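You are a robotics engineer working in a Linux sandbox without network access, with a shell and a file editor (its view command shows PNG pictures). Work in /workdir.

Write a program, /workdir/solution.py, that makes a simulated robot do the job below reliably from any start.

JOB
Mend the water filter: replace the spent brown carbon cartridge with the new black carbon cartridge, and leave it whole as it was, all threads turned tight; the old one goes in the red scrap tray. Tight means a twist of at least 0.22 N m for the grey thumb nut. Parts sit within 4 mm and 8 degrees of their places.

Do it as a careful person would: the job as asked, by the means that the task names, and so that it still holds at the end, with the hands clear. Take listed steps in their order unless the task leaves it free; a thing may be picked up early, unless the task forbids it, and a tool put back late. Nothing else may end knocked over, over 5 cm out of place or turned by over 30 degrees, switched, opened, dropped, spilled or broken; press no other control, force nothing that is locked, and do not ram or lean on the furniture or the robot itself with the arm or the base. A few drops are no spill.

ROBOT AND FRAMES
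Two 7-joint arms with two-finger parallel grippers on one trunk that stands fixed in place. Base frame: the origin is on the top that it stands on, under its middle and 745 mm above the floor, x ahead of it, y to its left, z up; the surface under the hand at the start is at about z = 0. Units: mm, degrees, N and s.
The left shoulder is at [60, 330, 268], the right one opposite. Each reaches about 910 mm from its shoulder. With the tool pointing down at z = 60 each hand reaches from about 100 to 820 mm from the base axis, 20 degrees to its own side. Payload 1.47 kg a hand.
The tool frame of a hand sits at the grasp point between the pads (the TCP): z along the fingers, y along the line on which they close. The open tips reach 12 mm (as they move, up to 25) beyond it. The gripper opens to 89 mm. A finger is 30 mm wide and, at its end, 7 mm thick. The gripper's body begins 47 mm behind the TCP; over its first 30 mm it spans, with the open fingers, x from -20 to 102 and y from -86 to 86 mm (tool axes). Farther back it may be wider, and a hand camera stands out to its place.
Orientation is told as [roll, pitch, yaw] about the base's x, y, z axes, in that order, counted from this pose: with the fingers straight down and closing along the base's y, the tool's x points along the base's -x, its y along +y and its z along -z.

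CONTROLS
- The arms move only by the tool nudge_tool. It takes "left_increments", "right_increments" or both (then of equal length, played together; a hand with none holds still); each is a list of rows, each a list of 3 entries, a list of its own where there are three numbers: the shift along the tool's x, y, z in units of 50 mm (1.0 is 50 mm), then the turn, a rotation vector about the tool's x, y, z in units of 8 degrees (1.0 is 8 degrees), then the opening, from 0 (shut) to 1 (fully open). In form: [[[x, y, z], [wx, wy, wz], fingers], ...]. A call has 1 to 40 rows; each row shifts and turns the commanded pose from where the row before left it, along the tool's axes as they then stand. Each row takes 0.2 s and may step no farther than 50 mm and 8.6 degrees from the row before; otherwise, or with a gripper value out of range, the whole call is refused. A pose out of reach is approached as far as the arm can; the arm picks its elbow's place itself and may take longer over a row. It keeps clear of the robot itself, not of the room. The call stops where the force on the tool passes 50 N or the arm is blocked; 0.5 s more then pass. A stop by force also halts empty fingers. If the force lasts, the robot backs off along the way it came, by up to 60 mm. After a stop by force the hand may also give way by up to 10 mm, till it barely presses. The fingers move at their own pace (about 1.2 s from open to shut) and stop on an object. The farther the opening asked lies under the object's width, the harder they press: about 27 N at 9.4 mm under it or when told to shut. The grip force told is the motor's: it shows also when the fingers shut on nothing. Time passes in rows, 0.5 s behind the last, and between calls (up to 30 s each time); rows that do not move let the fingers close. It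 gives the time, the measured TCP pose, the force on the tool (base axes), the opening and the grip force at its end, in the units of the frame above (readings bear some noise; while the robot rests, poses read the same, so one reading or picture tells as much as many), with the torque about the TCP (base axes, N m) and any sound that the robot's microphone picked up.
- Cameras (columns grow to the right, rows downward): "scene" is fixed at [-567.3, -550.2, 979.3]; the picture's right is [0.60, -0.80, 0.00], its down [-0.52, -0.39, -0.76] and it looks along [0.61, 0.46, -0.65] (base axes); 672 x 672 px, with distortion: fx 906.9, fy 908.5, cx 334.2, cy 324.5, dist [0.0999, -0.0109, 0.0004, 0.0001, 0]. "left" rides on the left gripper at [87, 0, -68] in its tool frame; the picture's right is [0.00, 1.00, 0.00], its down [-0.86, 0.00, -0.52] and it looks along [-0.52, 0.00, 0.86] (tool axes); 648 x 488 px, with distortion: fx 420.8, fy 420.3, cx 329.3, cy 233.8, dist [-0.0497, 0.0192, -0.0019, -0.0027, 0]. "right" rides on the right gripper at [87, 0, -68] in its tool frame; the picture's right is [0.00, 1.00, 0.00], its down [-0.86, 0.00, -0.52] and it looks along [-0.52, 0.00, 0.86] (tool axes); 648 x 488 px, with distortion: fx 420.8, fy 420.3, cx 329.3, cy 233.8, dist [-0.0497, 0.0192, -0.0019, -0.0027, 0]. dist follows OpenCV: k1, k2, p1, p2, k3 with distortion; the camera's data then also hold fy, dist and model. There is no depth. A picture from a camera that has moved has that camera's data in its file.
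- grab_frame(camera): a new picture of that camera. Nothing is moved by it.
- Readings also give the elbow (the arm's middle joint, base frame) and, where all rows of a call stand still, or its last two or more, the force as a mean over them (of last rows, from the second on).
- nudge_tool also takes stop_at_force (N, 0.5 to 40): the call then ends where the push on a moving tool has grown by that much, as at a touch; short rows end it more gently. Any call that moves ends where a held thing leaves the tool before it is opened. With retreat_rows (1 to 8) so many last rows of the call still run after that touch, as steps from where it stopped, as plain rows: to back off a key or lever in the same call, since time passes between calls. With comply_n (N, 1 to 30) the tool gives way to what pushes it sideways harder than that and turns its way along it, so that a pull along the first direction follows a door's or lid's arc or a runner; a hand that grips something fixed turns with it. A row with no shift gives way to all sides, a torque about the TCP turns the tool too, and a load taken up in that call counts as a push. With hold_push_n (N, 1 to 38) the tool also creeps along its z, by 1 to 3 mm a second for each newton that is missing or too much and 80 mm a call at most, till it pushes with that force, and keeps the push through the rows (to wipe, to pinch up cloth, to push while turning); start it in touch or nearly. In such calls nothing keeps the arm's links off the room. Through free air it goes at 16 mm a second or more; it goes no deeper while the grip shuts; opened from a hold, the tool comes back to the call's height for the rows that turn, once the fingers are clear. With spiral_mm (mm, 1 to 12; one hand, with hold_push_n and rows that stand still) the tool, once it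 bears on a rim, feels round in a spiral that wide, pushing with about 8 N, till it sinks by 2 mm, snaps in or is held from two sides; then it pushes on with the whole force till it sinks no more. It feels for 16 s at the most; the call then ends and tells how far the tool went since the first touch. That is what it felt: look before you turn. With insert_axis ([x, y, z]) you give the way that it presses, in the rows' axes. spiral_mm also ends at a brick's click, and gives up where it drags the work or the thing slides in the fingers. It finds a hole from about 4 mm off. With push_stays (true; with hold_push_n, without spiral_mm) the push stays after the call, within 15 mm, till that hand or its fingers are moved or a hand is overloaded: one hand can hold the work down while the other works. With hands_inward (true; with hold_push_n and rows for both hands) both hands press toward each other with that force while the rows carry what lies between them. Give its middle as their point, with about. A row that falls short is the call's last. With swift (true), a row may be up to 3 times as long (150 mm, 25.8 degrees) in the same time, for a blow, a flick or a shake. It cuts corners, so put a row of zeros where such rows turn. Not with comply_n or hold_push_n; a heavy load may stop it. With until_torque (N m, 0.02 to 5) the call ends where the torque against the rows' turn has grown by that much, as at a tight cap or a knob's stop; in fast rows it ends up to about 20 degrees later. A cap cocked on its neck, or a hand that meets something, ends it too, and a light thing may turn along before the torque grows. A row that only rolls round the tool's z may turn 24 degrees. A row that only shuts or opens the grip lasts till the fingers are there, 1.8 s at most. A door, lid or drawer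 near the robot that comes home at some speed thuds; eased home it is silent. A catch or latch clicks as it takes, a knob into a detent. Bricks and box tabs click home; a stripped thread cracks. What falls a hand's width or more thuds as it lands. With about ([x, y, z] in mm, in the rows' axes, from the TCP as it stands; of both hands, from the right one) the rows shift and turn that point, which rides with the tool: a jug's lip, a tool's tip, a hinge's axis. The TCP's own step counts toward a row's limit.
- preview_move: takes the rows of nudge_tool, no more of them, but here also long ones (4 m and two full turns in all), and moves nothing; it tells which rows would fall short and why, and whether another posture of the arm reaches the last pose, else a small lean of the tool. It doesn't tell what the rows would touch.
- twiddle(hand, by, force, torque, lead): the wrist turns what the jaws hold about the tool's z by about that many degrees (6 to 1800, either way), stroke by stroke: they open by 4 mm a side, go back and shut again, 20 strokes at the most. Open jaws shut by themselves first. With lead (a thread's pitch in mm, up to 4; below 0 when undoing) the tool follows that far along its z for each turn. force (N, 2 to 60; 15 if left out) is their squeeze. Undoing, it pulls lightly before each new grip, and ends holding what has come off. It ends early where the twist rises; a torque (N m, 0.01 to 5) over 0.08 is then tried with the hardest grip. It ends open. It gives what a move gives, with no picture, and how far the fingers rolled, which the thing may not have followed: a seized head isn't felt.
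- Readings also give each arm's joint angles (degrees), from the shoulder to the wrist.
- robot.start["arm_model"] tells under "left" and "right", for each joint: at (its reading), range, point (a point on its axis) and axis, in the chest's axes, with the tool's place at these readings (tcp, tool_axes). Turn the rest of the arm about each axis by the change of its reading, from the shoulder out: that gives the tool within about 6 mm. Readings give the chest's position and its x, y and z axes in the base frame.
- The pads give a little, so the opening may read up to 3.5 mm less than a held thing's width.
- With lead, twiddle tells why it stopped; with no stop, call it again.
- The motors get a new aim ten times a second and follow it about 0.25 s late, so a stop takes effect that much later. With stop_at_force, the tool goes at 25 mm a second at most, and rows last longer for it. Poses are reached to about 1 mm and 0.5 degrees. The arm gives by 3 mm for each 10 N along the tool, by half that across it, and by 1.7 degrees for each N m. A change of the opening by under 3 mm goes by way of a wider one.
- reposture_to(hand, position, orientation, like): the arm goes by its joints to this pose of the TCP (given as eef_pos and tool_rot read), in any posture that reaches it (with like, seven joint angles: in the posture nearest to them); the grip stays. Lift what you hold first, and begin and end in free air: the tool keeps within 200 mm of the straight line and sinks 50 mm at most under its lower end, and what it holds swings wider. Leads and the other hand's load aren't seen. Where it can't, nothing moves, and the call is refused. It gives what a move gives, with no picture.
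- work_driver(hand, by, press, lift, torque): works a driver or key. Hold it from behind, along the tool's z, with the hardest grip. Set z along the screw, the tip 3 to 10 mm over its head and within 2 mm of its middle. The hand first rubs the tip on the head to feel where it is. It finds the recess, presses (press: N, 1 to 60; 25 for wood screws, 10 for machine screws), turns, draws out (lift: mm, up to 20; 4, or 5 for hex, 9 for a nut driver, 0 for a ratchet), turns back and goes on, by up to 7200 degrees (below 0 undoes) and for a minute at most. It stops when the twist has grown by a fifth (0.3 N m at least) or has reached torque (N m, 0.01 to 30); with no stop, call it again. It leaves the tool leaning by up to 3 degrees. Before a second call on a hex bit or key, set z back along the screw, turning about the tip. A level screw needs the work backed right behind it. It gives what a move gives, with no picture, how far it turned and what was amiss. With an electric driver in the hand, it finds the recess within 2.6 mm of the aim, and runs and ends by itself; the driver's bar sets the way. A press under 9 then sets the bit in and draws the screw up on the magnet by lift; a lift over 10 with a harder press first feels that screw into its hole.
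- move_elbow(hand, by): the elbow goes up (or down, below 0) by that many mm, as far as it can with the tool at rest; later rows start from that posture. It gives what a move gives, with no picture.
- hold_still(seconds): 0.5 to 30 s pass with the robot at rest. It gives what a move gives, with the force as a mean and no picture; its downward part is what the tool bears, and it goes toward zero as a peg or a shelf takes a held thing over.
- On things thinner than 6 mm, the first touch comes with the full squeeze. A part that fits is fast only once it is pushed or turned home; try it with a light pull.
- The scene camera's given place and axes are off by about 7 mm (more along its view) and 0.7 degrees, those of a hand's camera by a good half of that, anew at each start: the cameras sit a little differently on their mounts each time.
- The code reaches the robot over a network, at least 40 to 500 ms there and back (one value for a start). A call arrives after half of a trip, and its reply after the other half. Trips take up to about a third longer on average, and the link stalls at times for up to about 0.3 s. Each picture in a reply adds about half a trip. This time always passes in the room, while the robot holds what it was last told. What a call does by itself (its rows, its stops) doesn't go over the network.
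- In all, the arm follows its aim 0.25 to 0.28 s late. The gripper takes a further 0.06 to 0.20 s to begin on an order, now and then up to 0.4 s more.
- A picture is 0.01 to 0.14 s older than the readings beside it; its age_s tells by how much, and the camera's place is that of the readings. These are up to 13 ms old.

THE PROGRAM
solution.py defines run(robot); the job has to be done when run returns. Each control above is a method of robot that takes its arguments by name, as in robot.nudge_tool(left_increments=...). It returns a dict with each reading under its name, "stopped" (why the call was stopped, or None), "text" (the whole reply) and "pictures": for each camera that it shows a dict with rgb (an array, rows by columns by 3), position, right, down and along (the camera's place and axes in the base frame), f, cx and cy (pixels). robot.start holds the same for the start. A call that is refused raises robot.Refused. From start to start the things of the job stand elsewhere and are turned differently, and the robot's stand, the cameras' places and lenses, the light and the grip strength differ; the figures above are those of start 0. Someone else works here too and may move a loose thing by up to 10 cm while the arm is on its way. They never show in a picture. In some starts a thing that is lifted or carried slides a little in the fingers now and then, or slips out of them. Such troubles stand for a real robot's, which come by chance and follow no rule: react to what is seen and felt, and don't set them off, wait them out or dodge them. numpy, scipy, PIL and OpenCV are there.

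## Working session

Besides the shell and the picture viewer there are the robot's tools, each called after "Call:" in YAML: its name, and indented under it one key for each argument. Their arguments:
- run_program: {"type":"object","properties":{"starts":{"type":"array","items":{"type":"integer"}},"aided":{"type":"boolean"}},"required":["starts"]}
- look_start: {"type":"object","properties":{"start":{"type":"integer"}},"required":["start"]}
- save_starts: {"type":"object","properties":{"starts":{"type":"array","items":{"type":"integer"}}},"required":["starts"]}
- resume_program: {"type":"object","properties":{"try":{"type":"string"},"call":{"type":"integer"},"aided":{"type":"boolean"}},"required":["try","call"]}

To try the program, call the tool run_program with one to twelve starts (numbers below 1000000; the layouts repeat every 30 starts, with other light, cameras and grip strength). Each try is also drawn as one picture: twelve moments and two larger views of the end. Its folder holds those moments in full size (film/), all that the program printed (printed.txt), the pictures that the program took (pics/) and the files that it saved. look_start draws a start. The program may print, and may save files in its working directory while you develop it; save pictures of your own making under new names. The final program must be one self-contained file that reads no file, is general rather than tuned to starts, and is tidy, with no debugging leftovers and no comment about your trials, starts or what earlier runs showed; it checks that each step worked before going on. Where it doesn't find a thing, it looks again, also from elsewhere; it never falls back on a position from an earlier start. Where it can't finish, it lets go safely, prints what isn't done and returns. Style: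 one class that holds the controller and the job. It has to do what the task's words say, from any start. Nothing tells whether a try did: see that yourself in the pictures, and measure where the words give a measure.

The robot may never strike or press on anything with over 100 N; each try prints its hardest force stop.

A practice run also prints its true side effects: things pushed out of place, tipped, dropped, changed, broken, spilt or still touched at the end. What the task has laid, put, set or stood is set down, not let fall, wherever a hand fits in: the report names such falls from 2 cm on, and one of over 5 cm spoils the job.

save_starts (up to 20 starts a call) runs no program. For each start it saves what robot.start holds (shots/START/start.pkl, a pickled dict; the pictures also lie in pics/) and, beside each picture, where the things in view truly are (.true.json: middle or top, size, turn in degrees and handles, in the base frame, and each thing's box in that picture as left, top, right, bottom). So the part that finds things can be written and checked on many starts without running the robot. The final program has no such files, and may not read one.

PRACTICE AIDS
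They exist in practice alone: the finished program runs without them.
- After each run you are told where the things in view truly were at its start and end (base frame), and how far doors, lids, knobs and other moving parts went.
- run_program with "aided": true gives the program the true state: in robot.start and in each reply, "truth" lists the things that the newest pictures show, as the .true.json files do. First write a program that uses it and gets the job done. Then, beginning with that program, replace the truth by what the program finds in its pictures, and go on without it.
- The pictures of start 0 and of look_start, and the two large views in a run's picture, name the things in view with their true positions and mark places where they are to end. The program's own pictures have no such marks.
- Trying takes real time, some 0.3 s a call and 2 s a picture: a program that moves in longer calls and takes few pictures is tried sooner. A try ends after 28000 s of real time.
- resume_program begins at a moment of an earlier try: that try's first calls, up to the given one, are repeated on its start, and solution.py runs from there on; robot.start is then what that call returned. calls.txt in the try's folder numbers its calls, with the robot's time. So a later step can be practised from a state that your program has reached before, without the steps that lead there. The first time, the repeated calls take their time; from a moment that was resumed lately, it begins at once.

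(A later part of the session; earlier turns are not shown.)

Call:
run_program:
  starts: [197,198,199,200,201,202,203,204,205,206,207,208]

```text
start 197: the program ran to its end; ended at 838 s after 578 calls; force stops 0; side effects: none; picture: runs/052_start197/film.png
truly, at the start (base frame, mm): water filter base middle [170.0, -38.0, 91.0], turned -63.0 degrees; blue mineral cartridge middle [160.0, -43.0, 47.0], turned -63.0 degrees; new black carbon cartridge middle [48.0, -216.0, 15.0], turned 135.0 degrees; orange spacer disc middle [160.0, -43.0, 98.0], turned -63.0 degrees; white pleated cartridge middle [160.0, -43.0, 119.0], turned -63.0 degrees; clear filter housing middle [160.0, -43.0, 94.0], turned -63.0 degrees; grey thumb nut middle [160.0, -43.0, 163.0], turned -63.0 degrees; yellow end cap middle [160.0, -43.0, 180.0], turned -63.0 degrees; spent brown carbon cartridge middle [160.0, -43.0, 77.0], turned -63.0 degrees; purifier scrap top [220.0, 228.0, 4.0], turned -92.0 degrees; water filter leaflet middle [407.0, 21.0, 133.0], turned -88.0 degrees; green tray middle [219.0, -265.0, 6.0], turned -89.0 degrees
truly, at the end (base frame, mm): water filter base middle [170.0, -38.0, 91.0], turned -63.0 degrees; blue mineral cartridge middle [160.0, -44.0, 47.0], turned -63.0 degrees; new black carbon cartridge middle [160.0, -44.0, 77.0], turned 69.0 degrees; orange spacer disc middle [160.0, -44.0, 98.0], turned -121.0 degrees; white pleated cartridge middle [161.0, -43.0, 119.0], turned 116.0 degrees; clear filter housing middle [160.0, -44.0, 94.0], turned -64.0 degrees; grey thumb nut middle [160.0, -43.0, 163.0], turned -87.0 degrees; yellow end cap middle [160.0, -43.0, 180.0], turned -73.0 degrees; spent brown carbon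 cartridge middle [201.0, 226.0, 19.0], turned -147.0 degrees; purifier scrap top [220.0, 228.0, 4.0], turned -92.0 degrees; water filter leaflet middle [407.0, 21.0, 133.0], turned -88.0 degrees; green tray middle [219.0, -265.0, 6.0], turned -89.0 degrees; red scrap tray middle [220.0, 228.0, 6.0], turned -92.0 degrees
The filter is mended.

start 198: the program ran to its end; ended at 678 s after 450 calls; force stops 0; side effects: none; picture: runs/052_start198/film.png
truly, at the start (base frame, mm): water filter base middle [196.0, -6.0, 91.0], turned -53.0 degrees; blue mineral cartridge middle [187.0, -13.0, 47.0], turned -53.0 degrees; new black carbon cartridge middle [48.0, -196.0, 15.0], turned 141.0 degrees; orange spacer disc middle [187.0, -13.0, 98.0], turned -53.0 degrees; white pleated cartridge middle [187.0, -13.0, 119.0], turned -53.0 degrees; clear filter housing middle [187.0, -13.0, 94.0], turned -53.0 degrees; grey thumb nut middle [187.0, -13.0, 163.0], turned -53.0 degrees; yellow end cap middle [187.0, -13.0, 180.0], turned -53.0 degrees; spent brown carbon cartridge middle [187.0, -13.0, 77.0], turned -53.0 degrees; water filter leaflet middle [439.0, 86.0, 133.0], turned -92.0 degrees; red scrap tray middle [214.0, 219.0, 6.0], turned -107.0 degrees; green tray middle [228.0, -217.0, 6.0], turned -104.0 degrees
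truly, at the end (base frame, mm): water filter base middle [196.0, -6.0, 91.0], turned -53.0 degrees; blue mineral cartridge middle [187.0, -13.0, 47.0], turned -53.0 degrees; new black carbon cartridge middle [187.0, -12.0, 77.0], turned 23.0 degrees; orange spacer disc middle [186.0, -13.0, 98.0], turned -51.0 degrees; white pleated cartridge middle [186.0, -12.0, 119.0], turned -51.0 degrees; clear filter housing middle [187.0, -13.0, 94.0], turned -73.0 degrees; grey thumb nut middle [187.0, -13.0, 163.0], turned -158.0 degrees; yellow end cap middle [187.0, -13.0, 180.0], turned -53.0 degrees; spent brown carbon cartridge middle [192.0, 218.0, 19.0], turned -120.0 degrees; water filter leaflet middle [439.0, 86.0, 133.0], turned -92.0 degrees; green tray middle [228.0, -217.0, 6.0], turned -104.0 degrees; red scrap tray middle [214.0, 219.0, 6.0], turned -107.0 degrees
The filter is mended.

start 199: the program ran to its end; ended at 703 s after 443 calls; force stops 0; side effects: none; picture: runs/052_start199/film.png
truly, at the start (base frame, mm): water filter base middle [194.0, -16.0, 91.0], turned -124.0 degrees; blue mineral cartridge middle [184.0, -10.0, 47.0], turned -124.0 degrees; new black carbon cartridge middle [121.0, -193.0, 15.0], turned 151.0 degrees; orange spacer disc middle [184.0, -10.0, 98.0], turned -124.0 degrees; white pleated cartridge middle [184.0, -10.0, 119.0], turned -124.0 degrees; clear filter housing middle [184.0, -10.0, 94.0], turned -124.0 degrees; grey thumb nut middle [184.0, -10.0, 163.0], turned -124.0 degrees; yellow end cap middle [184.0, -10.0, 180.0], turned -124.0 degrees; spent brown carbon cartridge middle [184.0, -10.0, 77.0], turned -124.0 degrees; purifier scrap top [261.0, 190.0, 4.0], turned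 -90.0 degrees; water filter leaflet middle [469.0, -10.0, 133.0], turned -82.0 degrees; red scrap tray middle [261.0, 190.0, 6.0], turned -90.0 degrees; green tray middle [261.0, -250.0, 6.0], turned -90.0 degrees
truly, at the end (base frame, mm): water filter base middle [193.0, -16.0, 91.0], turned -125.0 degrees; blue mineral cartridge middle [184.0, -10.0, 47.0], turned -125.0 degrees; new black carbon cartridge middle [183.0, -9.0, 77.0], turned -138.0 degrees; orange spacer disc middle [184.0, -10.0, 98.0], turned -114.0 degrees; white pleated cartridge middle [183.0, -9.0, 119.0], turned -124.0 degrees; clear filter housing middle [183.0, -9.0, 94.0], turned -126.0 degrees; grey thumb nut middle [184.0, -10.0, 163.0], turned -143.0 degrees; yellow end cap middle [184.0, -10.0, 180.0], turned -128.0 degrees; spent brown carbon cartridge middle [260.0, 191.0, 19.0], turned -4.0 degrees; purifier scrap top [261.0, 190.0, 4.0], turned -90.0 degrees; water filter leaflet middle [469.0, -10.0, 133.0], turned -82.0 degrees; red scrap tray middle [261.0, 190.0, 6.0], turned -90.0 degrees; green tray middle [261.0, -250.0, 6.0], turned -90.0 degrees
The filter is mended.

start 200: the program ran to its end; ended at 659 s after 438 calls; force stops 0; side effects: none; picture: runs/052_start200/film.png
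truly, at the start (base frame, mm): water filter base middle [221.0, -34.0, 91.0], turned -104.0 degrees; blue mineral cartridge middle [210.0, -31.0, 47.0], turned -104.0 degrees; new black carbon cartridge middle [283.0, -229.0, 19.0], turned 99.0 degrees; orange spacer disc middle [210.0, -31.0, 98.0], turned -104.0 degrees; white pleated cartridge middle [210.0, -31.0, 119.0], turned -104.0 degrees; clear filter housing middle [210.0, -31.0, 94.0], turned -104.0 degrees; grey thumb nut middle [210.0, -31.0, 163.0], turned -104.0 degrees; yellow end cap middle [210.0, -31.0, 180.0], turned -104.0 degrees; spent brown carbon cartridge middle [210.0, -31.0, 77.0], turned -104.0 degrees; purifier scrap top [270.0, 169.0, 4.0], turned -91.0 degrees; water filter leaflet middle [492.0, -5.0, 133.0], turned -98.0 degrees; red scrap tray middle [270.0, 169.0, 6.0], turned -91.0 degrees; green tray middle [262.0, -236.0, 6.0], turned -93.0 degrees
truly, at the end (base frame, mm): water filter base middle [221.0, -33.0, 91.0], turned -103.0 degrees; blue mineral cartridge middle [210.0, -30.0, 47.0], turned -103.0 degrees; new black carbon cartridge middle [211.0, -31.0, 77.0], turned -73.0 degrees; orange spacer disc middle [211.0, -31.0, 98.0], turned -124.0 degrees; clear filter housing middle [210.0, -31.0, 94.0], turned -102.0 degrees; grey thumb nut middle [210.0, -30.0, 163.0], turned -117.0 degrees; yellow end cap middle [210.0, -30.0, 180.0], turned -98.0 degrees; spent brown carbon cartridge middle [268.0, 168.0, 19.0], turned -45.0 degrees; purifier scrap top [270.0, 169.0, 4.0], turned -91.0 degrees; water filter leaflet middle [492.0, -5.0, 133.0], turned -98.0 degrees; red scrap tray middle [270.0, 169.0, 6.0], turned -91.0 degrees; green tray middle [262.0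, -236.0, 6.0], turned -93.0 degrees
The filter is mended.

start 201: the program ran to its end; ended at 715 s after 491 calls; force stops 0; side effects: none; picture: runs/052_start201/film.png
truly, at the start (base frame, mm): water filter base middle [194.0, -36.0, 91.0], turned -50.0 degrees; blue mineral cartridge middle [185.0, -43.0, 47.0], turned -50.0 degrees; new black carbon cartridge middle [207.0, -243.0, 19.0], turned 122.0 degrees; clear filter housing middle [185.0, -43.0, 94.0], turned -50.0 degrees; grey thumb nut middle [185.0, -43.0, 163.0], turned -50.0 degrees; yellow end cap middle [185.0, -43.0, 180.0], turned -50.0 degrees; spent brown carbon cartridge middle [185.0, -43.0, 77.0], turned -50.0 degrees; purifier scrap top [261.0, 220.0, 4.0], turned -104.0 degrees; water filter leaflet middle [479.0, -12.0, 133.0], turned -91.0 degrees; red scrap tray middle [261.0, 220.0, 6.0], turned -104.0 degrees; green tray middle [231.0, -232.0, 6.0], turned -91.0 degrees
truly, at the end (base frame, mm): water filter base middle [192.0, -36.0, 91.0], turned -49.0 degrees; blue mineral cartridge middle [184.0, -44.0, 47.0], turned -49.0 degrees; new black carbon cartridge middle [183.0, -43.0, 77.0], turned -84.0 degrees; orange spacer disc middle [183.0, -43.0, 98.0], turned -49.0 degrees; clear filter housing middle [183.0, -44.0, 94.0], turned -42.0 degrees; grey thumb nut middle [184.0, -44.0, 163.0], turned -61.0 degrees; yellow end cap middle [184.0, -44.0, 180.0], turned -36.0 degrees; spent brown carbon cartridge middle [262.0, 219.0, 19.0], turned 45.0 degrees; purifier scrap top [261.0, 220.0, 4.0], turned -104.0 degrees; green tray middle [231.0, -232.0, 6.0], turned -91.0 degrees; water filter leaflet middle [479.0, -12.0, 133.0], turned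 -91.0 degrees; red scrap tray middle [261.0, 220.0, 6.0], turned -104.0 degrees
the housing slipped out of the fingers
the housing slipped out of the fingers
The filter is mended.

start 202: the program ran to its end; ended at 668 s after 442 calls; force stops 0; side effects: none; picture: runs/052_start202/film.png
truly, at the start (base frame, mm): water filter base middle [193.0, -45.0, 91.0], turned -52.0 degrees; blue mineral cartridge middle [184.0, -52.0, 47.0], turned -52.0 degrees; new black carbon cartridge middle [121.0, -240.0, 15.0], turned 5.0 degrees; orange spacer disc middle [184.0, -52.0, 98.0], turned -52.0 degrees; white pleated cartridge middle [184.0, -52.0, 119.0], turned -52.0 degrees; clear filter housing middle [184.0, -52.0, 94.0], turned -52.0 degrees; grey thumb nut middle [184.0, -52.0, 163.0], turned -52.0 degrees; yellow end cap middle [184.0, -52.0, 180.0], turned -52.0 degrees; spent brown carbon cartridge middle [184.0, -52.0, 77.0], turned -52.0 degrees; purifier scrap top [266.0, 243.0, 4.0], turned -93.0 degrees; water filter leaflet middle [463.0, -29.0, 133.0], turned -94.0 degrees; green tray middle [263.0, -245.0, 6.0], turned -86.0 degrees
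truly, at the end (base frame, mm): water filter base middle [191.0, -46.0, 91.0], turned -49.0 degrees; blue mineral cartridge middle [182.0, -53.0, 47.0], turned -49.0 degrees; new black carbon cartridge middle [182.0, -54.0, 77.0], turned 166.0 degrees; orange spacer disc middle [182.0, -53.0, 98.0], turned -50.0 degrees; white pleated cartridge middle [183.0, -54.0, 119.0], turned -49.0 degrees; clear filter housing middle [183.0, -53.0, 94.0], turned -49.0 degrees; grey thumb nut middle [182.0, -53.0, 163.0], turned -106.0 degrees; yellow end cap middle [182.0, -53.0, 180.0], turned -52.0 degrees; spent brown carbon cartridge middle [264.0, 241.0, 19.0], turned 45.0 degrees; purifier scrap top [266.0, 243.0, 4.0], turned -93.0 degrees; water filter leaflet middle [463.0, -29.0, 133.0], turned -94.0 degrees; green tray middle [263.0, -245.0, 6.0], turned -86.0 degrees; red scrap tray middle [266.0, 243.0, 6.0], turned -93.0 degrees
The filter is mended.

start 203: the program ran to its end; ended at 714 s after 491 calls; force stops 0; side effects: none; picture: runs/052_start203/film.png
truly, at the start (base frame, mm): water filter base middle [214.0, 41.0, 91.0], turned -58.0 degrees; blue mineral cartridge middle [204.0, 35.0, 47.0], turned -58.0 degrees; new black carbon cartridge middle [21.0, -150.0, 15.0], turned 174.0 degrees; orange spacer disc middle [204.0, 35.0, 98.0], turned -58.0 degrees; white pleated cartridge middle [204.0, 35.0, 119.0], turned -58.0 degrees; clear filter housing middle [204.0, 35.0, 94.0], turned -58.0 degrees; grey thumb nut middle [204.0, 35.0, 163.0], turned -58.0 degrees; yellow end cap middle [204.0, 35.0, 180.0], turned -58.0 degrees; spent brown carbon cartridge middle [204.0, 35.0, 77.0], turned -58.0 degrees; purifier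 scrap top [262.0, 233.0, 4.0], turned -98.0 degrees; water filter leaflet middle [492.0, 105.0, 133.0], turned -88.0 degrees; green tray middle [275.0, -169.0, 6.0], turned -82.0 degrees; red scrap tray middle [262.0, 233.0, 6.0], turned -98.0 degrees
truly, at the end (base frame, mm): water filter base middle [214.0, 41.0, 91.0], turned -58.0 degrees; blue mineral cartridge middle [204.0, 35.0, 47.0], turned -58.0 degrees; new black carbon cartridge middle [204.0, 36.0, 77.0], turned -40.0 degrees; orange spacer disc middle [204.0, 36.0, 98.0], turned -13.0 degrees; white pleated cartridge middle [205.0, 36.0, 119.0], turned -58.0 degrees; clear filter housing middle [205.0, 35.0, 94.0], turned -58.0 degrees; grey thumb nut middle [204.0, 35.0, 163.0], turned -156.0 degrees; yellow end cap middle [204.0, 35.0, 180.0], turned -78.0 degrees; spent brown carbon cartridge middle [260.0, 234.0, 19.0], turned 94.0 degrees; purifier scrap top [262.0, 233.0, 4.0], turned -98.0 degrees; red scrap tray middle [262.0, 233.0, 6.0], turned -98.0 degrees; green tray middle [275.0, -169.0, 6.0], turned -82.0 degrees; water filter leaflet middle [492.0, 105.0, 133.0], turned -88.0 degrees
The filter is mended.

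start 204: the program ran to its end; ended at 674 s after 435 calls; force stops 0; side effects: none; picture: runs/052_start204/film.png
truly, at the start (base frame, mm): water filter base middle [211.0, -140.0, 91.0], turned -95.0 degrees; blue mineral cartridge middle [200.0, -139.0, 47.0], turned -95.0 degrees; new black carbon cartridge middle [28.0, -143.0, 15.0], turned -17.0 degrees; orange spacer disc middle [200.0, -139.0, 98.0], turned -95.0 degrees; white pleated cartridge middle [200.0, -139.0, 119.0], turned -95.0 degrees; clear filter housing middle [200.0, -139.0, 94.0], turned -95.0 degrees; grey thumb nut middle [200.0, -139.0, 163.0], turned -95.0 degrees; yellow end cap middle [200.0, -139.0, 180.0], turned -95.0 degrees; spent brown carbon cartridge middle [200.0, -139.0, 77.0], turned -95.0 degrees; purifier scrap top [222.0, 178.0, 4.0], turned -93.0 degrees; water filter leaflet middle [426.0, -27.0, 133.0], turned -85.0 degrees; red scrap tray middle [222.0, 178.0, 6.0], turned -93.0 degrees
truly, at the end (base frame, mm): water filter base middle [212.0, -140.0, 91.0], turned -96.0 degrees; blue mineral cartridge middle [201.0, -139.0, 47.0], turned -96.0 degrees; new black carbon cartridge middle [201.0, -138.0, 77.0], turned -54.0 degrees; orange spacer disc middle [201.0, -139.0, 98.0], turned -94.0 degrees; white pleated cartridge middle [201.0, -139.0, 119.0], turned 135.0 degrees; clear filter housing middle [201.0, -139.0, 94.0], turned -96.0 degrees; grey thumb nut middle [201.0, -139.0, 163.0], turned -162.0 degrees; yellow end cap middle [201.0, -139.0, 180.0], turned -95.0 degrees; spent brown carbon cartridge middle [221.0, 176.0, 19.0], turned -53.0 degrees; purifier scrap top [222.0, 178.0, 4.0], turned -93.0 degrees; water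 filter leaflet middle [426.0, -27.0, 133.0], turned -85.0 degrees; green tray middle [213.0, -314.0, 6.0], turned -91.0 degrees; red scrap tray middle [222.0, 178.0, 6.0], turned -93.0 degrees
The filter is mended.

start 205: the program ran to its end; ended at 662 s after 421 calls; force stops 0; side effects: none; picture: runs/052_start205/film.png
truly, at the start (base frame, mm): water filter base middle [32.0, -163.0, 91.0], turned -110.0 degrees; blue mineral cartridge middle [21.0, -159.0, 47.0], turned -110.0 degrees; new black carbon cartridge middle [196.0, -195.0, 15.0], turned 115.0 degrees; clear filter housing middle [21.0, -159.0, 94.0], turned -110.0 degrees; grey thumb nut middle [21.0, -159.0, 163.0], turned -110.0 degrees; yellow end cap middle [21.0, -159.0, 180.0], turned -110.0 degrees; spent brown carbon cartridge middle [21.0, -159.0, 77.0], turned -110.0 degrees; purifier scrap top [218.0, 103.0, 4.0], turned -99.0 degrees; water filter leaflet middle [428.0, -67.0, 133.0], turned -90.0 degrees; red scrap tray middle [218.0, 103.0, 6.0], turned -99.0 degrees
truly, at the end (base frame, mm): water filter base middle [32.0, -163.0, 91.0], turned -111.0 degrees; blue mineral cartridge middle [21.0, -159.0, 47.0], turned -111.0 degrees; new black carbon cartridge middle [21.0, -159.0, 77.0], turned -137.0 degrees; orange spacer disc middle [21.0, -159.0, 98.0], turned -120.0 degrees; clear filter housing middle [22.0, -159.0, 94.0], turned 30.0 degrees; grey thumb nut middle [21.0, -159.0, 163.0], turned -121.0 degrees; yellow end cap middle [21.0, -159.0, 180.0], turned 31.0 degrees; spent brown carbon cartridge middle [217.0, 105.0, 19.0], turned 133.0 degrees; purifier scrap top [218.0, 103.0, 4.0], turned -99.0 degrees; green tray middle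 [214.0, -311.0, 6.0], turned -94.0 degrees; red scrap tray middle [218.0, 103.0, 6.0], turned -99.0 degrees; water filter leaflet middle [428.0, -67.0, 133.0], turned -90.0 degrees
The filter is mended.

start 206: the program ran to its end; ended at 692 s after 470 calls; force stops 0; side effects: none; picture: runs/052_start206/film.png
truly, at the start (base frame, mm): water filter base middle [174.0, 35.0, 91.0], turned -39.0 degrees; blue mineral cartridge middle [167.0, 26.0, 47.0], turned -39.0 degrees; new black carbon cartridge middle [27.0, -199.0, 15.0], turned -83.0 degrees; orange spacer disc middle [167.0, 26.0, 98.0], turned -39.0 degrees; white pleated cartridge middle [167.0, 26.0, 119.0], turned -39.0 degrees; clear filter housing middle [167.0, 26.0, 94.0], turned -39.0 degrees; grey thumb nut middle [167.0, 26.0, 163.0], turned -39.0 degrees; yellow end cap middle [167.0, 26.0, 180.0], turned -39.0 degrees; spent brown carbon cartridge middle [167.0, 26.0, 77.0], turned -39.0 degrees; purifier scrap top [211.0, 240.0, 4.0], turned -90.0 degrees; water filter leaflet middle [412.0, 127.0, 133.0], turned -85.0 degrees; green tray middle [220.0, -194.0, 6.0], turned -96.0 degrees
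truly, at the end (base frame, mm): water filter base middle [174.0, 34.0, 91.0], turned -38.0 degrees; blue mineral cartridge middle [167.0, 25.0, 47.0], turned -37.0 degrees; new black carbon cartridge middle [168.0, 25.0, 77.0], turned -104.0 degrees; orange spacer disc middle [167.0, 24.0, 98.0], turned -49.0 degrees; white pleated cartridge middle [167.0, 24.0, 119.0], turned -28.0 degrees; clear filter housing middle [167.0, 25.0, 94.0], turned -36.0 degrees; grey thumb nut middle [167.0, 25.0, 163.0], turned -48.0 degrees; yellow end cap middle [167.0, 25.0, 180.0], turned -35.0 degrees; spent brown carbon cartridge middle [212.0, 238.0, 19.0], turned -142.0 degrees; purifier scrap top [211.0, 240.0, 4.0], turned -90.0 degrees; water filter leaflet middle [412.0, 127.0, 133.0], turned -85.0 degrees; red scrap tray middle [211.0, 240.0, 6.0], turned -90.0 degrees; green tray middle [220.0, -194.0, 6.0], turned -96.0 degrees
the brown cartridge slipped out of the fingers
The filter is mended.

start 207: the program ran to its end; ended at 663 s after 432 calls; force stops 0; side effects: none; picture: runs/052_start207/film.png
truly, at the start (base frame, mm): water filter base middle [229.0, -18.0, 91.0], turned -55.0 degrees; blue mineral cartridge middle [219.0, -24.0, 47.0], turned -55.0 degrees; new black carbon cartridge middle [289.0, -206.0, 19.0], turned -25.0 degrees; orange spacer disc middle [219.0, -24.0, 98.0], turned -55.0 degrees; clear filter housing middle [219.0, -24.0, 94.0], turned -55.0 degrees; grey thumb nut middle [219.0, -24.0, 163.0], turned -55.0 degrees; yellow end cap middle [219.0, -24.0, 180.0], turned -55.0 degrees; spent brown carbon cartridge middle [219.0, -24.0, 77.0], turned -55.0 degrees; purifier scrap top [262.0, 238.0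, 4.0], turned -83.0 degrees; water filter leaflet middle [485.0, -27.0, 133.0], turned -91.0 degrees; green tray middle [278.0, -233.0, 6.0], turned -60.0 degrees; red scrap tray middle [262.0, 238.0, 6.0], turned -83.0 degrees
truly, at the end (base frame, mm): water filter base middle [229.0, -17.0, 91.0], turned -55.0 degrees; blue mineral cartridge middle [219.0, -24.0, 47.0], turned -55.0 degrees; new black carbon cartridge middle [220.0, -24.0, 77.0], turned 53.0 degrees; orange spacer disc middle [219.0, -23.0, 98.0], turned -134.0 degrees; clear filter housing middle [219.0, -23.0, 94.0], turned -55.0 degrees; grey thumb nut middle [219.0, -24.0, 163.0], turned -84.0 degrees; yellow end cap middle [219.0, -24.0, 180.0], turned -54.0 degrees; spent brown carbon cartridge middle [262.0, 236.0, 19.0], turned 104.0 degrees; purifier scrap top [262.0, 238.0, 4.0], turned -83.0 degrees; water filter leaflet middle [485.0, -27.0, 133.0], turned -91.0 degrees; green tray middle [278.0, -234.0, 6.0], turned -60.0 degrees; red scrap tray middle [262.0, 238.0, 6.0], turned -83.0 degrees
The filter is mended.

start 208: the program ran to its end; ended at 665 s after 416 calls; force stops 0; side effects: none; picture: runs/052_start208/film.png
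truly, at the start (base frame, mm): water filter base middle [191.0, -38.0, 91.0], turned -44.0 degrees; blue mineral cartridge middle [183.0, -46.0, 47.0], turned -44.0 degrees; new black carbon cartridge middle [213.0, -219.0, 19.0], turned 127.0 degrees; orange spacer disc middle [183.0, -46.0, 98.0], turned -44.0 degrees; white pleated cartridge middle [183.0, -46.0, 119.0], turned -44.0 degrees; clear filter housing middle [183.0, -46.0, 94.0], turned -44.0 degrees; grey thumb nut middle [183.0, -46.0, 163.0], turned -44.0 degrees; yellow end cap middle [183.0, -46.0, 180.0], turned -44.0 degrees; spent brown carbon cartridge middle [183.0, -46.0, 77.0], turned -44.0 degrees; purifier scrap top [271.0, 220.0, 4.0], turned -99.0 degrees; water filter leaflet middle [496.0, -11.0, 133.0], turned -101.0 degrees; green tray middle [216.0, -229.0, 6.0], turned -89.0 degrees; red scrap tray middle [271.0, 220.0, 6.0], turned -99.0 degrees
truly, at the end (base frame, mm): water filter base middle [191.0, -37.0, 91.0], turned -44.0 degrees; blue mineral cartridge middle [183.0, -45.0, 47.0], turned -44.0 degrees; new black carbon cartridge middle [184.0, -45.0, 77.0], turned -83.0 degrees; orange spacer disc middle [184.0, -45.0, 98.0], turned -16.0 degrees; white pleated cartridge middle [184.0, -45.0, 119.0], turned -43.0 degrees; clear filter housing middle [184.0, -45.0, 94.0], turned -43.0 degrees; grey thumb nut middle [183.0, -45.0, 163.0], turned -55.0 degrees; yellow end cap middle [183.0, -45.0, 180.0], turned -42.0 degrees; spent brown carbon cartridge middle [272.0, 220.0, 19.0], turned 79.0 degrees; purifier scrap top [271.0, 220.0, 4.0], turned -99.0 degrees; green tray middle [216.0, -229.0, 6.0], turned -89.0 degrees; water filter leaflet middle [496.0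, -11.0, 133.0], turned -101.0 degrees; red scrap tray middle [271.0, 220.0, 6.0], turned -99.0 degrees
The filter is mended.
```

```bash
cd /workdir && md5sum solution.py && ls runs/052_start200 runs/052_start200/pics | head -12 && python3 - <<'E'
import glob,cv2,numpy as np
rows=[]
for s in (200,201,205,207):
    pics=sorted(p for p in glob.glob(f'runs/052_start{s}/pics/*right.png'))
    tiles=[]
    for p in [pics[k] for k in (-10,-9,-8,-1)]:
        im=cv2.resize(cv2.imread(p),(324,244),interpolation=cv2.INTER_AREA)
        cv2.putText(im,f'{s} {p.split("/")[-1][:3]}',(4,16),0,0.55,(0,0,255),2); tiles.append(im)
    rows.append(np.hstack(tiles))
cv2.imwrite('view/white_check.png',np.vstack(rows))
E
for s in 197 198; do awk '{print $4}' runs/052_start$s/calls.txt | sort | uniq -c | tr '\n' ' '; echo; done
```

```text
cbcd4ca1104ccba358edd5084a054247  solution.py
runs/052_start200:
calls.txt
film
film.png
pics
printed.txt
solution.py

runs/052_start200/pics:
000_left.json
000_left.png
000_right.json
     66 grab_frame      28 move_elbow     400 nudge_tool      78 preview_move       5 reposture_to       1 twiddle 
     48 grab_frame       4 move_elbow     344 nudge_tool      50 preview_move       3 reposture_to       1 twiddle 
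```

View /workdir/view/white_check.png

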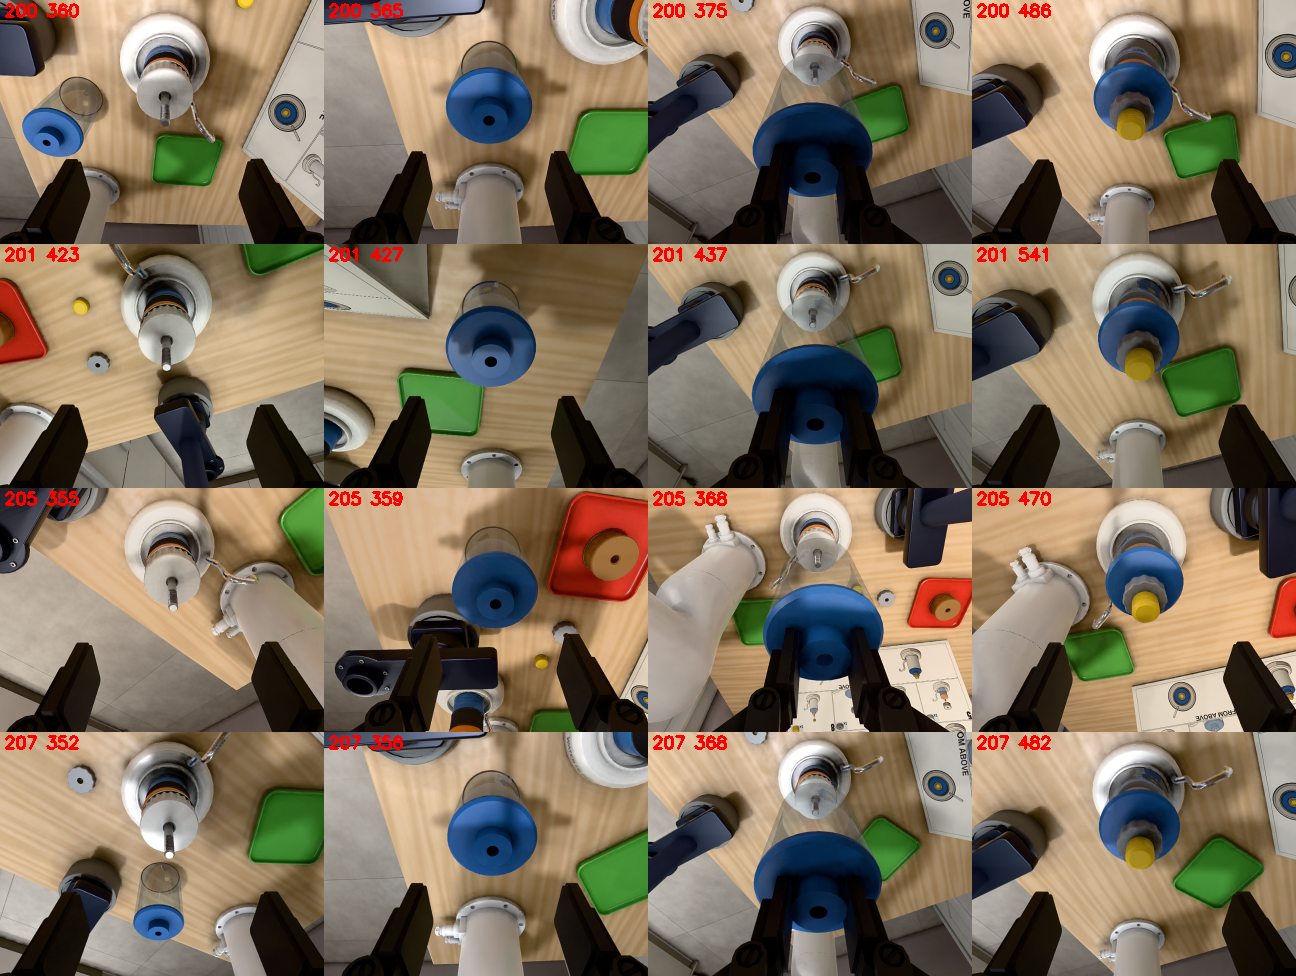

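```bash
cd /workdir && python3 - <<'E'
import glob,cv2,numpy as np
pics=sorted(p for p in glob.glob('runs/052_start197/pics/*right.png'))[9:]
tiles=[]
for p in pics:
    im=cv2.resize(cv2.imread(p),(162,122),interpolation=cv2.INTER_AREA)
    cv2.putText(im,p.split("/")[-1][:3],(2,12),0,0.45,(0,0,255),1); tiles.append(im)
while len(tiles)%9: tiles.append(np.zeros_like(tiles[0]))
cv2.imwrite('view/s197.png',np.vstack([np.hstack(tiles[k:k+9]) for k in range(0,len(tiles),9)]))
E
grep -E 'move_elbow|reposture' runs/052_start197/calls.txt | awk '{printf "%s%s ", $1, substr($4,1,1)}'
```

```text
2r 3r 4r 24m 29m 38m 141m 171m 197m 269m 296m 319m 324m 330m 338m 344m 350m 359m 360r 375m 390m 402m 408m 417m 422m 431m 434m 444m 447m 453m 466m 475m 478r 
```

View /workdir/view/s197.png

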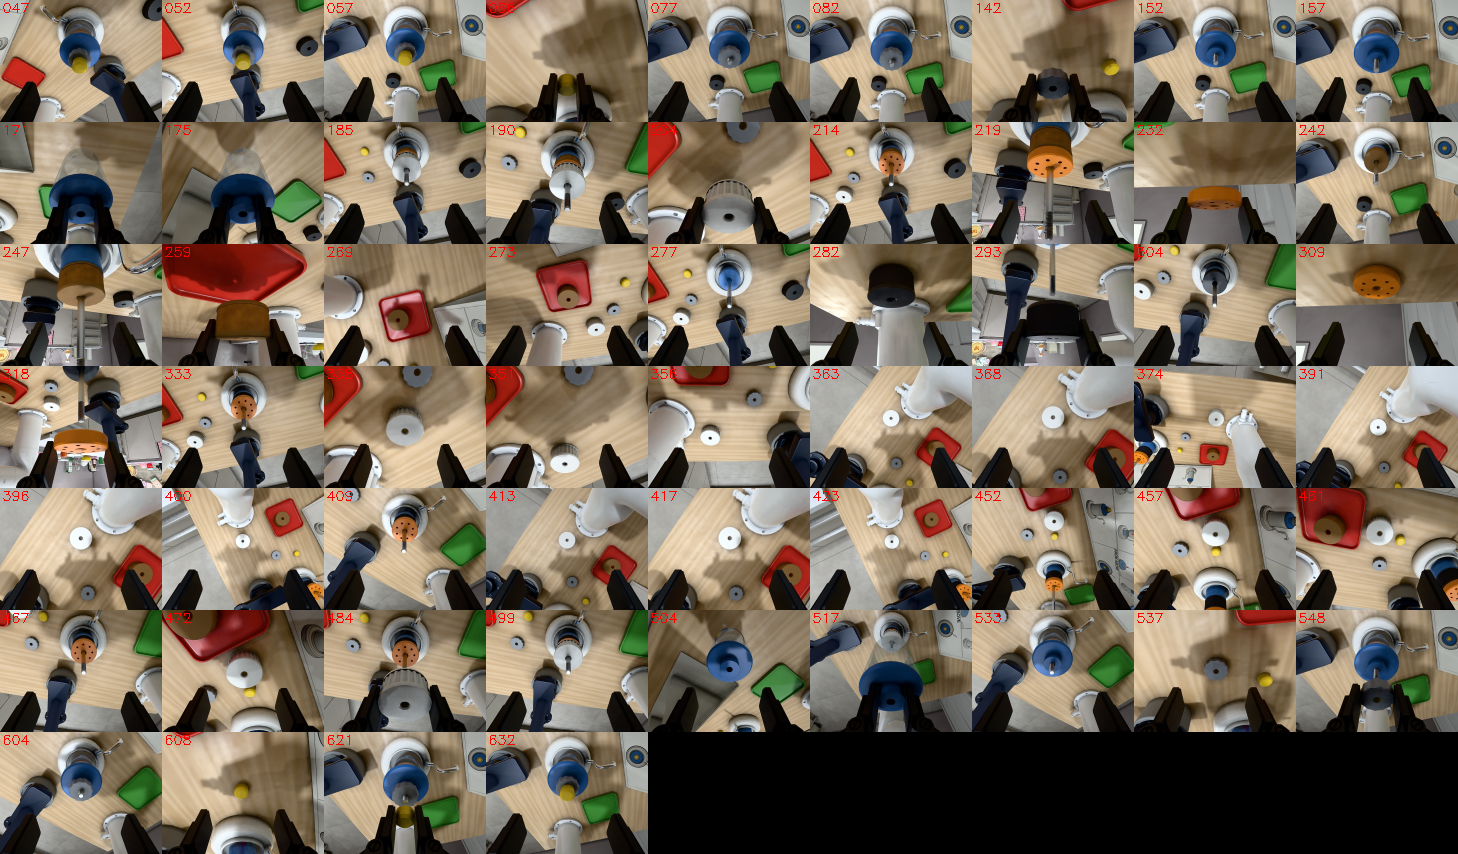

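Call:
run_program:
  starts: [209,210,211,212,213,214,215,216,217]

```text
start 209: the program ran to its end; ended at 679 s after 463 calls; force stops 0; side effects: none; picture: runs/053_start209/film.png
truly, at the start (base frame, mm): water filter base middle [197.0, -81.0, 91.0], turned -64.0 degrees; blue mineral cartridge middle [187.0, -86.0, 47.0], turned -64.0 degrees; new black carbon cartridge middle [128.0, -217.0, 15.0], turned 4.0 degrees; orange spacer disc middle [187.0, -86.0, 98.0], turned -64.0 degrees; white pleated cartridge middle [187.0, -86.0, 119.0], turned -64.0 degrees; clear filter housing middle [187.0, -86.0, 94.0], turned -64.0 degrees; grey thumb nut middle [187.0, -86.0, 163.0], turned -64.0 degrees; yellow end cap middle [187.0, -86.0, 180.0], turned -64.0 degrees; spent brown carbon cartridge middle [187.0, -86.0, 77.0], turned -64.0 degrees; water filter leaflet middle [455.0, -63.0, 133.0], turned -88.0 degrees; green tray middle [263.0, -306.0, 6.0], turned -90.0 degrees; red scrap tray middle [261.0, 140.0, 6.0], turned -90.0 degrees
truly, at the end (base frame, mm): water filter base middle [197.0, -81.0, 91.0], turned -64.0 degrees; blue mineral cartridge middle [187.0, -86.0, 47.0], turned -64.0 degrees; new black carbon cartridge middle [188.0, -85.0, 77.0], turned 167.0 degrees; orange spacer disc middle [188.0, -87.0, 98.0], turned -65.0 degrees; white pleated cartridge middle [188.0, -87.0, 119.0], turned -63.0 degrees; clear filter housing middle [188.0, -86.0, 94.0], turned -65.0 degrees; grey thumb nut middle [187.0, -86.0, 163.0], turned -85.0 degrees; yellow end cap middle [187.0, -86.0, 180.0], turned -65.0 degrees; spent brown carbon cartridge middle [239.0, 140.0, 19.0], turned 143.0 degrees; purifier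 scrap top [261.0, 140.0, 4.0], turned -90.0 degrees; water filter leaflet middle [455.0, -63.0, 133.0], turned -88.0 degrees; green tray middle [263.0, -306.0, 6.0], turned -90.0 degrees; red scrap tray middle [261.0, 140.0, 6.0], turned -90.0 degrees
The filter is mended.

start 210: the program ran to its end; ended at 660 s after 454 calls; force stops 0; side effects: none; picture: runs/053_start210/film.png
truly, at the start (base frame, mm): water filter base middle [157.0, -12.0, 91.0], turned -108.0 degrees; blue mineral cartridge middle [146.0, -8.0, 47.0], turned -108.0 degrees; new black carbon cartridge middle [103.0, -221.0, 15.0], turned -158.0 degrees; orange spacer disc middle [146.0, -8.0, 98.0], turned -108.0 degrees; white pleated cartridge middle [146.0, -8.0, 119.0], turned -108.0 degrees; clear filter housing middle [146.0, -8.0, 94.0], turned -108.0 degrees; grey thumb nut middle [146.0, -8.0, 163.0], turned -108.0 degrees; yellow end cap middle [146.0, -8.0, 180.0], turned -108.0 degrees; spent brown carbon cartridge middle [146.0, -8.0, 77.0], turned -108.0 degrees; purifier scrap top [261.0, 190.0, 4.0], turned -90.0 degrees; water filter leaflet middle [478.0, 10.0, 133.0], turned -99.0 degrees; green tray middle [247.0, -269.0, 6.0], turned -96.0 degrees; red scrap tray middle [261.0, 190.0, 6.0], turned -90.0 degrees
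truly, at the end (base frame, mm): water filter base middle [157.0, -12.0, 91.0], turned -108.0 degrees; blue mineral cartridge middle [146.0, -9.0, 47.0], turned -108.0 degrees; new black carbon cartridge middle [146.0, -9.0, 77.0], turned 140.0 degrees; orange spacer disc middle [147.0, -9.0, 98.0], turned -108.0 degrees; white pleated cartridge middle [147.0, -9.0, 119.0], turned -98.0 degrees; clear filter housing middle [146.0, -8.0, 94.0], turned -111.0 degrees; grey thumb nut middle [146.0, -9.0, 163.0], turned -119.0 degrees; yellow end cap middle [146.0, -9.0, 180.0], turned -109.0 degrees; spent brown carbon cartridge middle [260.0, 189.0, 19.0], turned -154.0 degrees; purifier scrap top [261.0, 190.0, 4.0], turned -90.0 degrees; red scrap tray middle [261.0, 190.0, 6.0], turned -90.0 degrees; water filter leaflet middle [478.0, 10.0, 133.0], turned -99.0 degrees; green tray middle [247.0, -269.0, 6.0], turned -96.0 degrees
The filter is mended.

start 211: the program ran to its end; ended at 718 s after 473 calls; force stops 0; side effects: none; picture: runs/053_start211/film.png
truly, at the start (base frame, mm): water filter base middle [216.0, -37.0, 91.0], turned -78.0 degrees; blue mineral cartridge middle [205.0, -39.0, 47.0], turned -78.0 degrees; new black carbon cartridge middle [232.0, -242.0, 19.0], turned 91.0 degrees; orange spacer disc middle [205.0, -39.0, 98.0], turned -78.0 degrees; white pleated cartridge middle [205.0, -39.0, 119.0], turned -78.0 degrees; clear filter housing middle [205.0, -39.0, 94.0], turned -78.0 degrees; grey thumb nut middle [205.0, -39.0, 163.0], turned -78.0 degrees; yellow end cap middle [205.0, -39.0, 180.0], turned -78.0 degrees; spent brown carbon cartridge middle [205.0, -39.0, 77.0], turned -78.0 degrees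; purifier scrap top [261.0, 190.0, 4.0], turned -90.0 degrees; water filter leaflet middle [469.0, 9.0, 133.0], turned -87.0 degrees; red scrap tray middle [261.0, 190.0, 6.0], turned -90.0 degrees; green tray middle [232.0, -242.0, 6.0], turned -89.0 degrees
truly, at the end (base frame, mm): water filter base middle [218.0, -38.0, 91.0], turned -79.0 degrees; blue mineral cartridge middle [206.0, -40.0, 47.0], turned -79.0 degrees; new black carbon cartridge middle [206.0, -40.0, 77.0], turned 56.0 degrees; orange spacer disc middle [206.0, -40.0, 98.0], turned 36.0 degrees; white pleated cartridge middle [206.0, -41.0, 119.0], turned -77.0 degrees; clear filter housing middle [206.0, -40.0, 94.0], turned -78.0 degrees; grey thumb nut middle [206.0, -40.0, 163.0], turned -89.0 degrees; yellow end cap middle [206.0, -40.0, 180.0], turned -75.0 degrees; spent brown carbon cartridge middle [258.0, 193.0, 19.0], turned 108.0 degrees; purifier scrap top [261.0, 190.0, 4.0], turned -90.0 degrees; water filter leaflet middle [469.0, 9.0, 133.0], turned -87.0 degrees; green tray middle [232.0, -242.0, 6.0], turned -89.0 degrees; red scrap tray middle [261.0, 190.0, 6.0], turned -90.0 degrees
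the brown cartridge slipped out of the fingers
The filter is mended.

start 212: the program ran to its end; ended at 709 s after 460 calls; force stops 0; side effects: none; picture: runs/053_start212/film.png
truly, at the start (base frame, mm): water filter base middle [191.0, -83.0, 91.0], turned -70.0 degrees; blue mineral cartridge middle [180.0, -87.0, 47.0], turned -70.0 degrees; new black carbon cartridge middle [284.0, -329.0, 19.0], turned 143.0 degrees; clear filter housing middle [180.0, -87.0, 94.0], turned -70.0 degrees; grey thumb nut middle [180.0, -87.0, 163.0], turned -70.0 degrees; yellow end cap middle [180.0, -87.0, 180.0], turned -70.0 degrees; spent brown carbon cartridge middle [180.0, -87.0, 77.0], turned -70.0 degrees; purifier scrap top [265.0, 188.0, 4.0], turned -92.0 degrees; water filter leaflet middle [478.0, -5.0, 133.0], turned -94.0 degrees; green tray middle [250.0, -311.0, 6.0], turned -77.0 degrees
truly, at the end (base frame, mm): water filter base middle [190.0, -82.0, 91.0], turned -71.0 degrees; blue mineral cartridge middle [180.0, -85.0, 47.0], turned -72.0 degrees; new black carbon cartridge middle [179.0, -86.0, 77.0], turned -35.0 degrees; orange spacer disc middle [180.0, -85.0, 98.0], turned -93.0 degrees; clear filter housing middle [180.0, -86.0, 94.0], turned -72.0 degrees; grey thumb nut middle [180.0, -86.0, 163.0], turned -118.0 degrees; yellow end cap middle [180.0, -86.0, 180.0], turned -70.0 degrees; spent brown carbon cartridge middle [263.0, 189.0, 19.0], turned 64.0 degrees; purifier scrap top [265.0, 188.0, 4.0], turned -92.0 degrees; green tray middle [250.0, -311.0, 6.0], turned -77.0 degrees; water filter leaflet middle [478.0, -5.0, 133.0], turned -94.0 degrees; red scrap tray middle [265.0, 188.0, 6.0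], turned -92.0 degrees
The filter is mended.

start 213: the program ran to its end; ended at 779 s after 430 calls; force stops 0; side effects: none; picture: runs/053_start213/film.png
truly, at the start (base frame, mm): water filter base middle [190.0, 53.0, 91.0], turned -108.0 degrees; blue mineral cartridge middle [179.0, 56.0, 47.0], turned -108.0 degrees; new black carbon cartridge middle [99.0, -97.0, 15.0], turned -18.0 degrees; orange spacer disc middle [179.0, 56.0, 98.0], turned -108.0 degrees; white pleated cartridge middle [179.0, 56.0, 119.0], turned -108.0 degrees; clear filter housing middle [179.0, 56.0, 94.0], turned -108.0 degrees; grey thumb nut middle [179.0, 56.0, 163.0], turned -108.0 degrees; yellow end cap middle [179.0, 56.0, 180.0], turned -108.0 degrees; spent brown carbon cartridge middle [179.0, 56.0, 77.0], turned -108.0 degrees; purifier scrap top [261.0, 240.0, 4.0], turned -90.0 degrees; water filter leaflet middle [474.0, 107.0, 133.0], turned -99.0 degrees; green tray middle [261.0, -218.0, 6.0], turned -96.0 degrees; red scrap tray middle [261.0, 240.0, 6.0], turned -90.0 degrees
truly, at the end (base frame, mm): water filter base middle [190.0, 53.0, 91.0], turned -108.0 degrees; blue mineral cartridge middle [179.0, 56.0, 47.0], turned -108.0 degrees; new black carbon cartridge middle [180.0, 57.0, 77.0], turned 155.0 degrees; orange spacer disc middle [179.0, 57.0, 98.0], turned -108.0 degrees; white pleated cartridge middle [179.0, 57.0, 119.0], turned -113.0 degrees; clear filter housing middle [179.0, 57.0, 94.0], turned -108.0 degrees; grey thumb nut middle [179.0, 56.0, 163.0], turned -126.0 degrees; yellow end cap middle [179.0, 56.0, 180.0], turned -94.0 degrees; spent brown carbon cartridge middle [259.0, 240.0, 19.0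], turned 49.0 degrees; purifier scrap top [261.0, 240.0, 4.0], turned -90.0 degrees; red scrap tray middle [261.0, 240.0, 6.0], turned -90.0 degrees; water filter leaflet middle [474.0, 107.0, 133.0], turned -99.0 degrees; green tray middle [261.0, -218.0, 6.0], turned -96.0 degrees
The filter is mended.

start 214: the program ran to its end; ended at 767 s after 434 calls; force stops 0; side effects: none; picture: runs/053_start214/film.png
truly, at the start (base frame, mm): water filter base middle [218.0, -26.0, 91.0], turned -59.0 degrees; blue mineral cartridge middle [208.0, -32.0, 47.0], turned -59.0 degrees; new black carbon cartridge middle [162.0, -240.0, 15.0], turned -163.0 degrees; clear filter housing middle [208.0, -32.0, 94.0], turned -59.0 degrees; grey thumb nut middle [208.0, -32.0, 163.0], turned -59.0 degrees; yellow end cap middle [208.0, -32.0, 180.0], turned -59.0 degrees; spent brown carbon cartridge middle [208.0, -32.0, 77.0], turned -59.0 degrees; purifier scrap top [265.0, 175.0, 4.0], turned -116.0 degrees; water filter leaflet middle [498.0, 16.0, 133.0], turned -90.0 degrees; green tray middle [262.0, -268.0, 6.0], turned -101.0 degrees; red scrap tray middle [265.0, 175.0, 6.0], turned -116.0 degrees
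truly, at the end (base frame, mm): water filter base middle [218.0, -24.0, 91.0], turned -61.0 degrees; blue mineral cartridge middle [208.0, -30.0, 47.0], turned -61.0 degrees; new black carbon cartridge middle [209.0, -30.0, 77.0], turned 176.0 degrees; orange spacer disc middle [209.0, -29.0, 98.0], turned -62.0 degrees; clear filter housing middle [208.0, -29.0, 94.0], turned -62.0 degrees; grey thumb nut middle [208.0, -30.0, 163.0], turned -60.0 degrees; yellow end cap middle [208.0, -30.0, 180.0], turned -59.0 degrees; spent brown carbon cartridge middle [267.0, 174.0, 19.0], turned 96.0 degrees; purifier scrap top [265.0, 175.0, 4.0], turned -116.0 degrees; red scrap tray middle [265.0, 175.0, 6.0], turned -116.0 degrees; water filter leaflet middle [498.0, 16.0, 133.0], turned -90.0 degrees; green tray middle [262.0, -268.0, 6.0], turned -101.0 degrees
The filter is mended.

start 215: the program ran to its end; ended at 596 s after 422 calls; force stops 0; side effects: none; picture: runs/053_start215/film.png
truly, at the start (base frame, mm): water filter base middle [170.0, 11.0, 91.0], turned -157.0 degrees; blue mineral cartridge middle [166.0, 22.0, 47.0], turned -157.0 degrees; new black carbon cartridge middle [283.0, -292.0, 19.0], turned -30.0 degrees; orange spacer disc middle [166.0, 22.0, 98.0], turned -157.0 degrees; clear filter housing middle [166.0, 22.0, 94.0], turned -157.0 degrees; grey thumb nut middle [166.0, 22.0, 163.0], turned -157.0 degrees; yellow end cap middle [166.0, 22.0, 180.0], turned -157.0 degrees; spent brown carbon cartridge middle [166.0, 22.0, 77.0], turned -157.0 degrees; purifier scrap top [274.0, 239.0, 4.0], turned -101.0 degrees; water filter leaflet middle [495.0, 50.0, 133.0], turned -90.0 degrees; green tray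 middle [252.0, -262.0, 6.0], turned -88.0 degrees; red scrap tray middle [274.0, 239.0, 6.0], turned -101.0 degrees
truly, at the end (base frame, mm): water filter base middle [170.0, 11.0, 91.0], turned -157.0 degrees; blue mineral cartridge middle [166.0, 22.0, 47.0], turned -157.0 degrees; new black carbon cartridge middle [166.0, 21.0, 77.0], turned 23.0 degrees; orange spacer disc middle [166.0, 22.0, 98.0], turned -148.0 degrees; clear filter housing middle [166.0, 22.0, 94.0], turned -156.0 degrees; grey thumb nut middle [166.0, 22.0, 163.0], turned -117.0 degrees; yellow end cap middle [166.0, 22.0, 180.0], turned -155.0 degrees; spent brown carbon cartridge middle [275.0, 239.0, 19.0], turned 78.0 degrees; purifier scrap top [274.0, 239.0, 4.0], turned -101.0 degrees; red scrap tray middle [274.0, 239.0, 6.0], turned -101.0 degrees; water filter leaflet middle [495.0, 50.0, 133.0], turned -90.0 degrees; green tray middle [252.0, -262.0, 6.0], turned -88.0 degrees
The filter is mended.

start 216: the program ran to its end; ended at 636 s after 427 calls; force stops 0; side effects: none; picture: runs/053_start216/film.png
truly, at the start (base frame, mm): water filter base middle [239.0, -119.0, 91.0], turned -106.0 degrees; blue mineral cartridge middle [228.0, -116.0, 47.0], turned -106.0 degrees; new black carbon cartridge middle [205.0, -312.0, 19.0], turned 147.0 degrees; orange spacer disc middle [228.0, -116.0, 98.0], turned -106.0 degrees; clear filter housing middle [228.0, -116.0, 94.0], turned -106.0 degrees; grey thumb nut middle [228.0, -116.0, 163.0], turned -106.0 degrees; yellow end cap middle [228.0, -116.0, 180.0], turned -106.0 degrees; spent brown carbon cartridge middle [228.0, -116.0, 77.0], turned -106.0 degrees; purifier scrap top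 [265.0, 148.0, 4.0], turned -103.0 degrees; water filter leaflet middle [495.0, -86.0, 133.0], turned -99.0 degrees; red scrap tray middle [265.0, 148.0, 6.0], turned -103.0 degrees; green tray middle [238.0, -302.0, 6.0], turned -89.0 degrees
truly, at the end (base frame, mm): water filter base middle [238.0, -118.0, 91.0], turned -107.0 degrees; blue mineral cartridge middle [227.0, -114.0, 47.0], turned -107.0 degrees; new black carbon cartridge middle [226.0, -115.0, 77.0], turned -110.0 degrees; orange spacer disc middle [227.0, -114.0, 98.0], turned -108.0 degrees; clear filter housing middle [227.0, -115.0, 94.0], turned -107.0 degrees; grey thumb nut middle [227.0, -114.0, 163.0], turned -127.0 degrees; yellow end cap middle [227.0, -114.0, 180.0], turned -112.0 degrees; spent brown carbon cartridge middle [263.0, 149.0, 19.0], turned 159.0 degrees; purifier scrap top [265.0, 148.0, 4.0], turned -103.0 degrees; green tray middle [238.0, -302.0, 6.0], turned -89.0 degrees; water filter leaflet middle [495.0, -86.0, 133.0], turned -99.0 degrees; red scrap tray middle [265.0, 148.0, 6.0], turned -103.0 degrees
The filter is mended.

start 217: the program ran to its end; ended at 629 s after 452 calls; force stops 0; side effects: none; picture: runs/053_start217/film.png
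truly, at the start (base frame, mm): water filter base middle [195.0, -65.0, 91.0], turned -95.0 degrees; blue mineral cartridge middle [183.0, -64.0, 47.0], turned -95.0 degrees; new black carbon cartridge middle [167.0, -194.0, 15.0], turned 8.0 degrees; clear filter housing middle [183.0, -64.0, 94.0], turned -95.0 degrees; grey thumb nut middle [183.0, -64.0, 163.0], turned -95.0 degrees; yellow end cap middle [183.0, -64.0, 180.0], turned -95.0 degrees; spent brown carbon cartridge middle [183.0, -64.0, 77.0], turned -95.0 degrees; purifier scrap top [265.0, 155.0, 4.0], turned -97.0 degrees; water filter leaflet middle [499.0, 14.0, 133.0], turned -94.0 degrees; red scrap tray middle [265.0, 155.0, 6.0], turned -97.0 degrees; green tray middle [252.0, -260.0, 6.0], turned -98.0 degrees
truly, at the end (base frame, mm): water filter base middle [195.0, -65.0, 91.0], turned -95.0 degrees; blue mineral cartridge middle [183.0, -64.0, 47.0], turned -95.0 degrees; new black carbon cartridge middle [183.0, -63.0, 77.0], turned 161.0 degrees; orange spacer disc middle [183.0, -64.0, 98.0], turned -106.0 degrees; clear filter housing middle [183.0, -64.0, 94.0], turned -95.0 degrees; grey thumb nut middle [183.0, -64.0, 163.0], turned -115.0 degrees; yellow end cap middle [183.0, -64.0, 180.0], turned -97.0 degrees; spent brown carbon cartridge middle [262.0, 156.0, 19.0], turned -33.0 degrees; purifier scrap top [265.0, 155.0, 4.0], turned -97.0 degrees; green tray middle [252.0, -260.0, 6.0], turned -98.0 degrees; red scrap tray middle [265.0, 155.0, 6.0], turned -97.0 degrees; water filter leaflet middle [499.0, 14.0, 133.0], turned -94.0 degrees
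The filter is mended.
```

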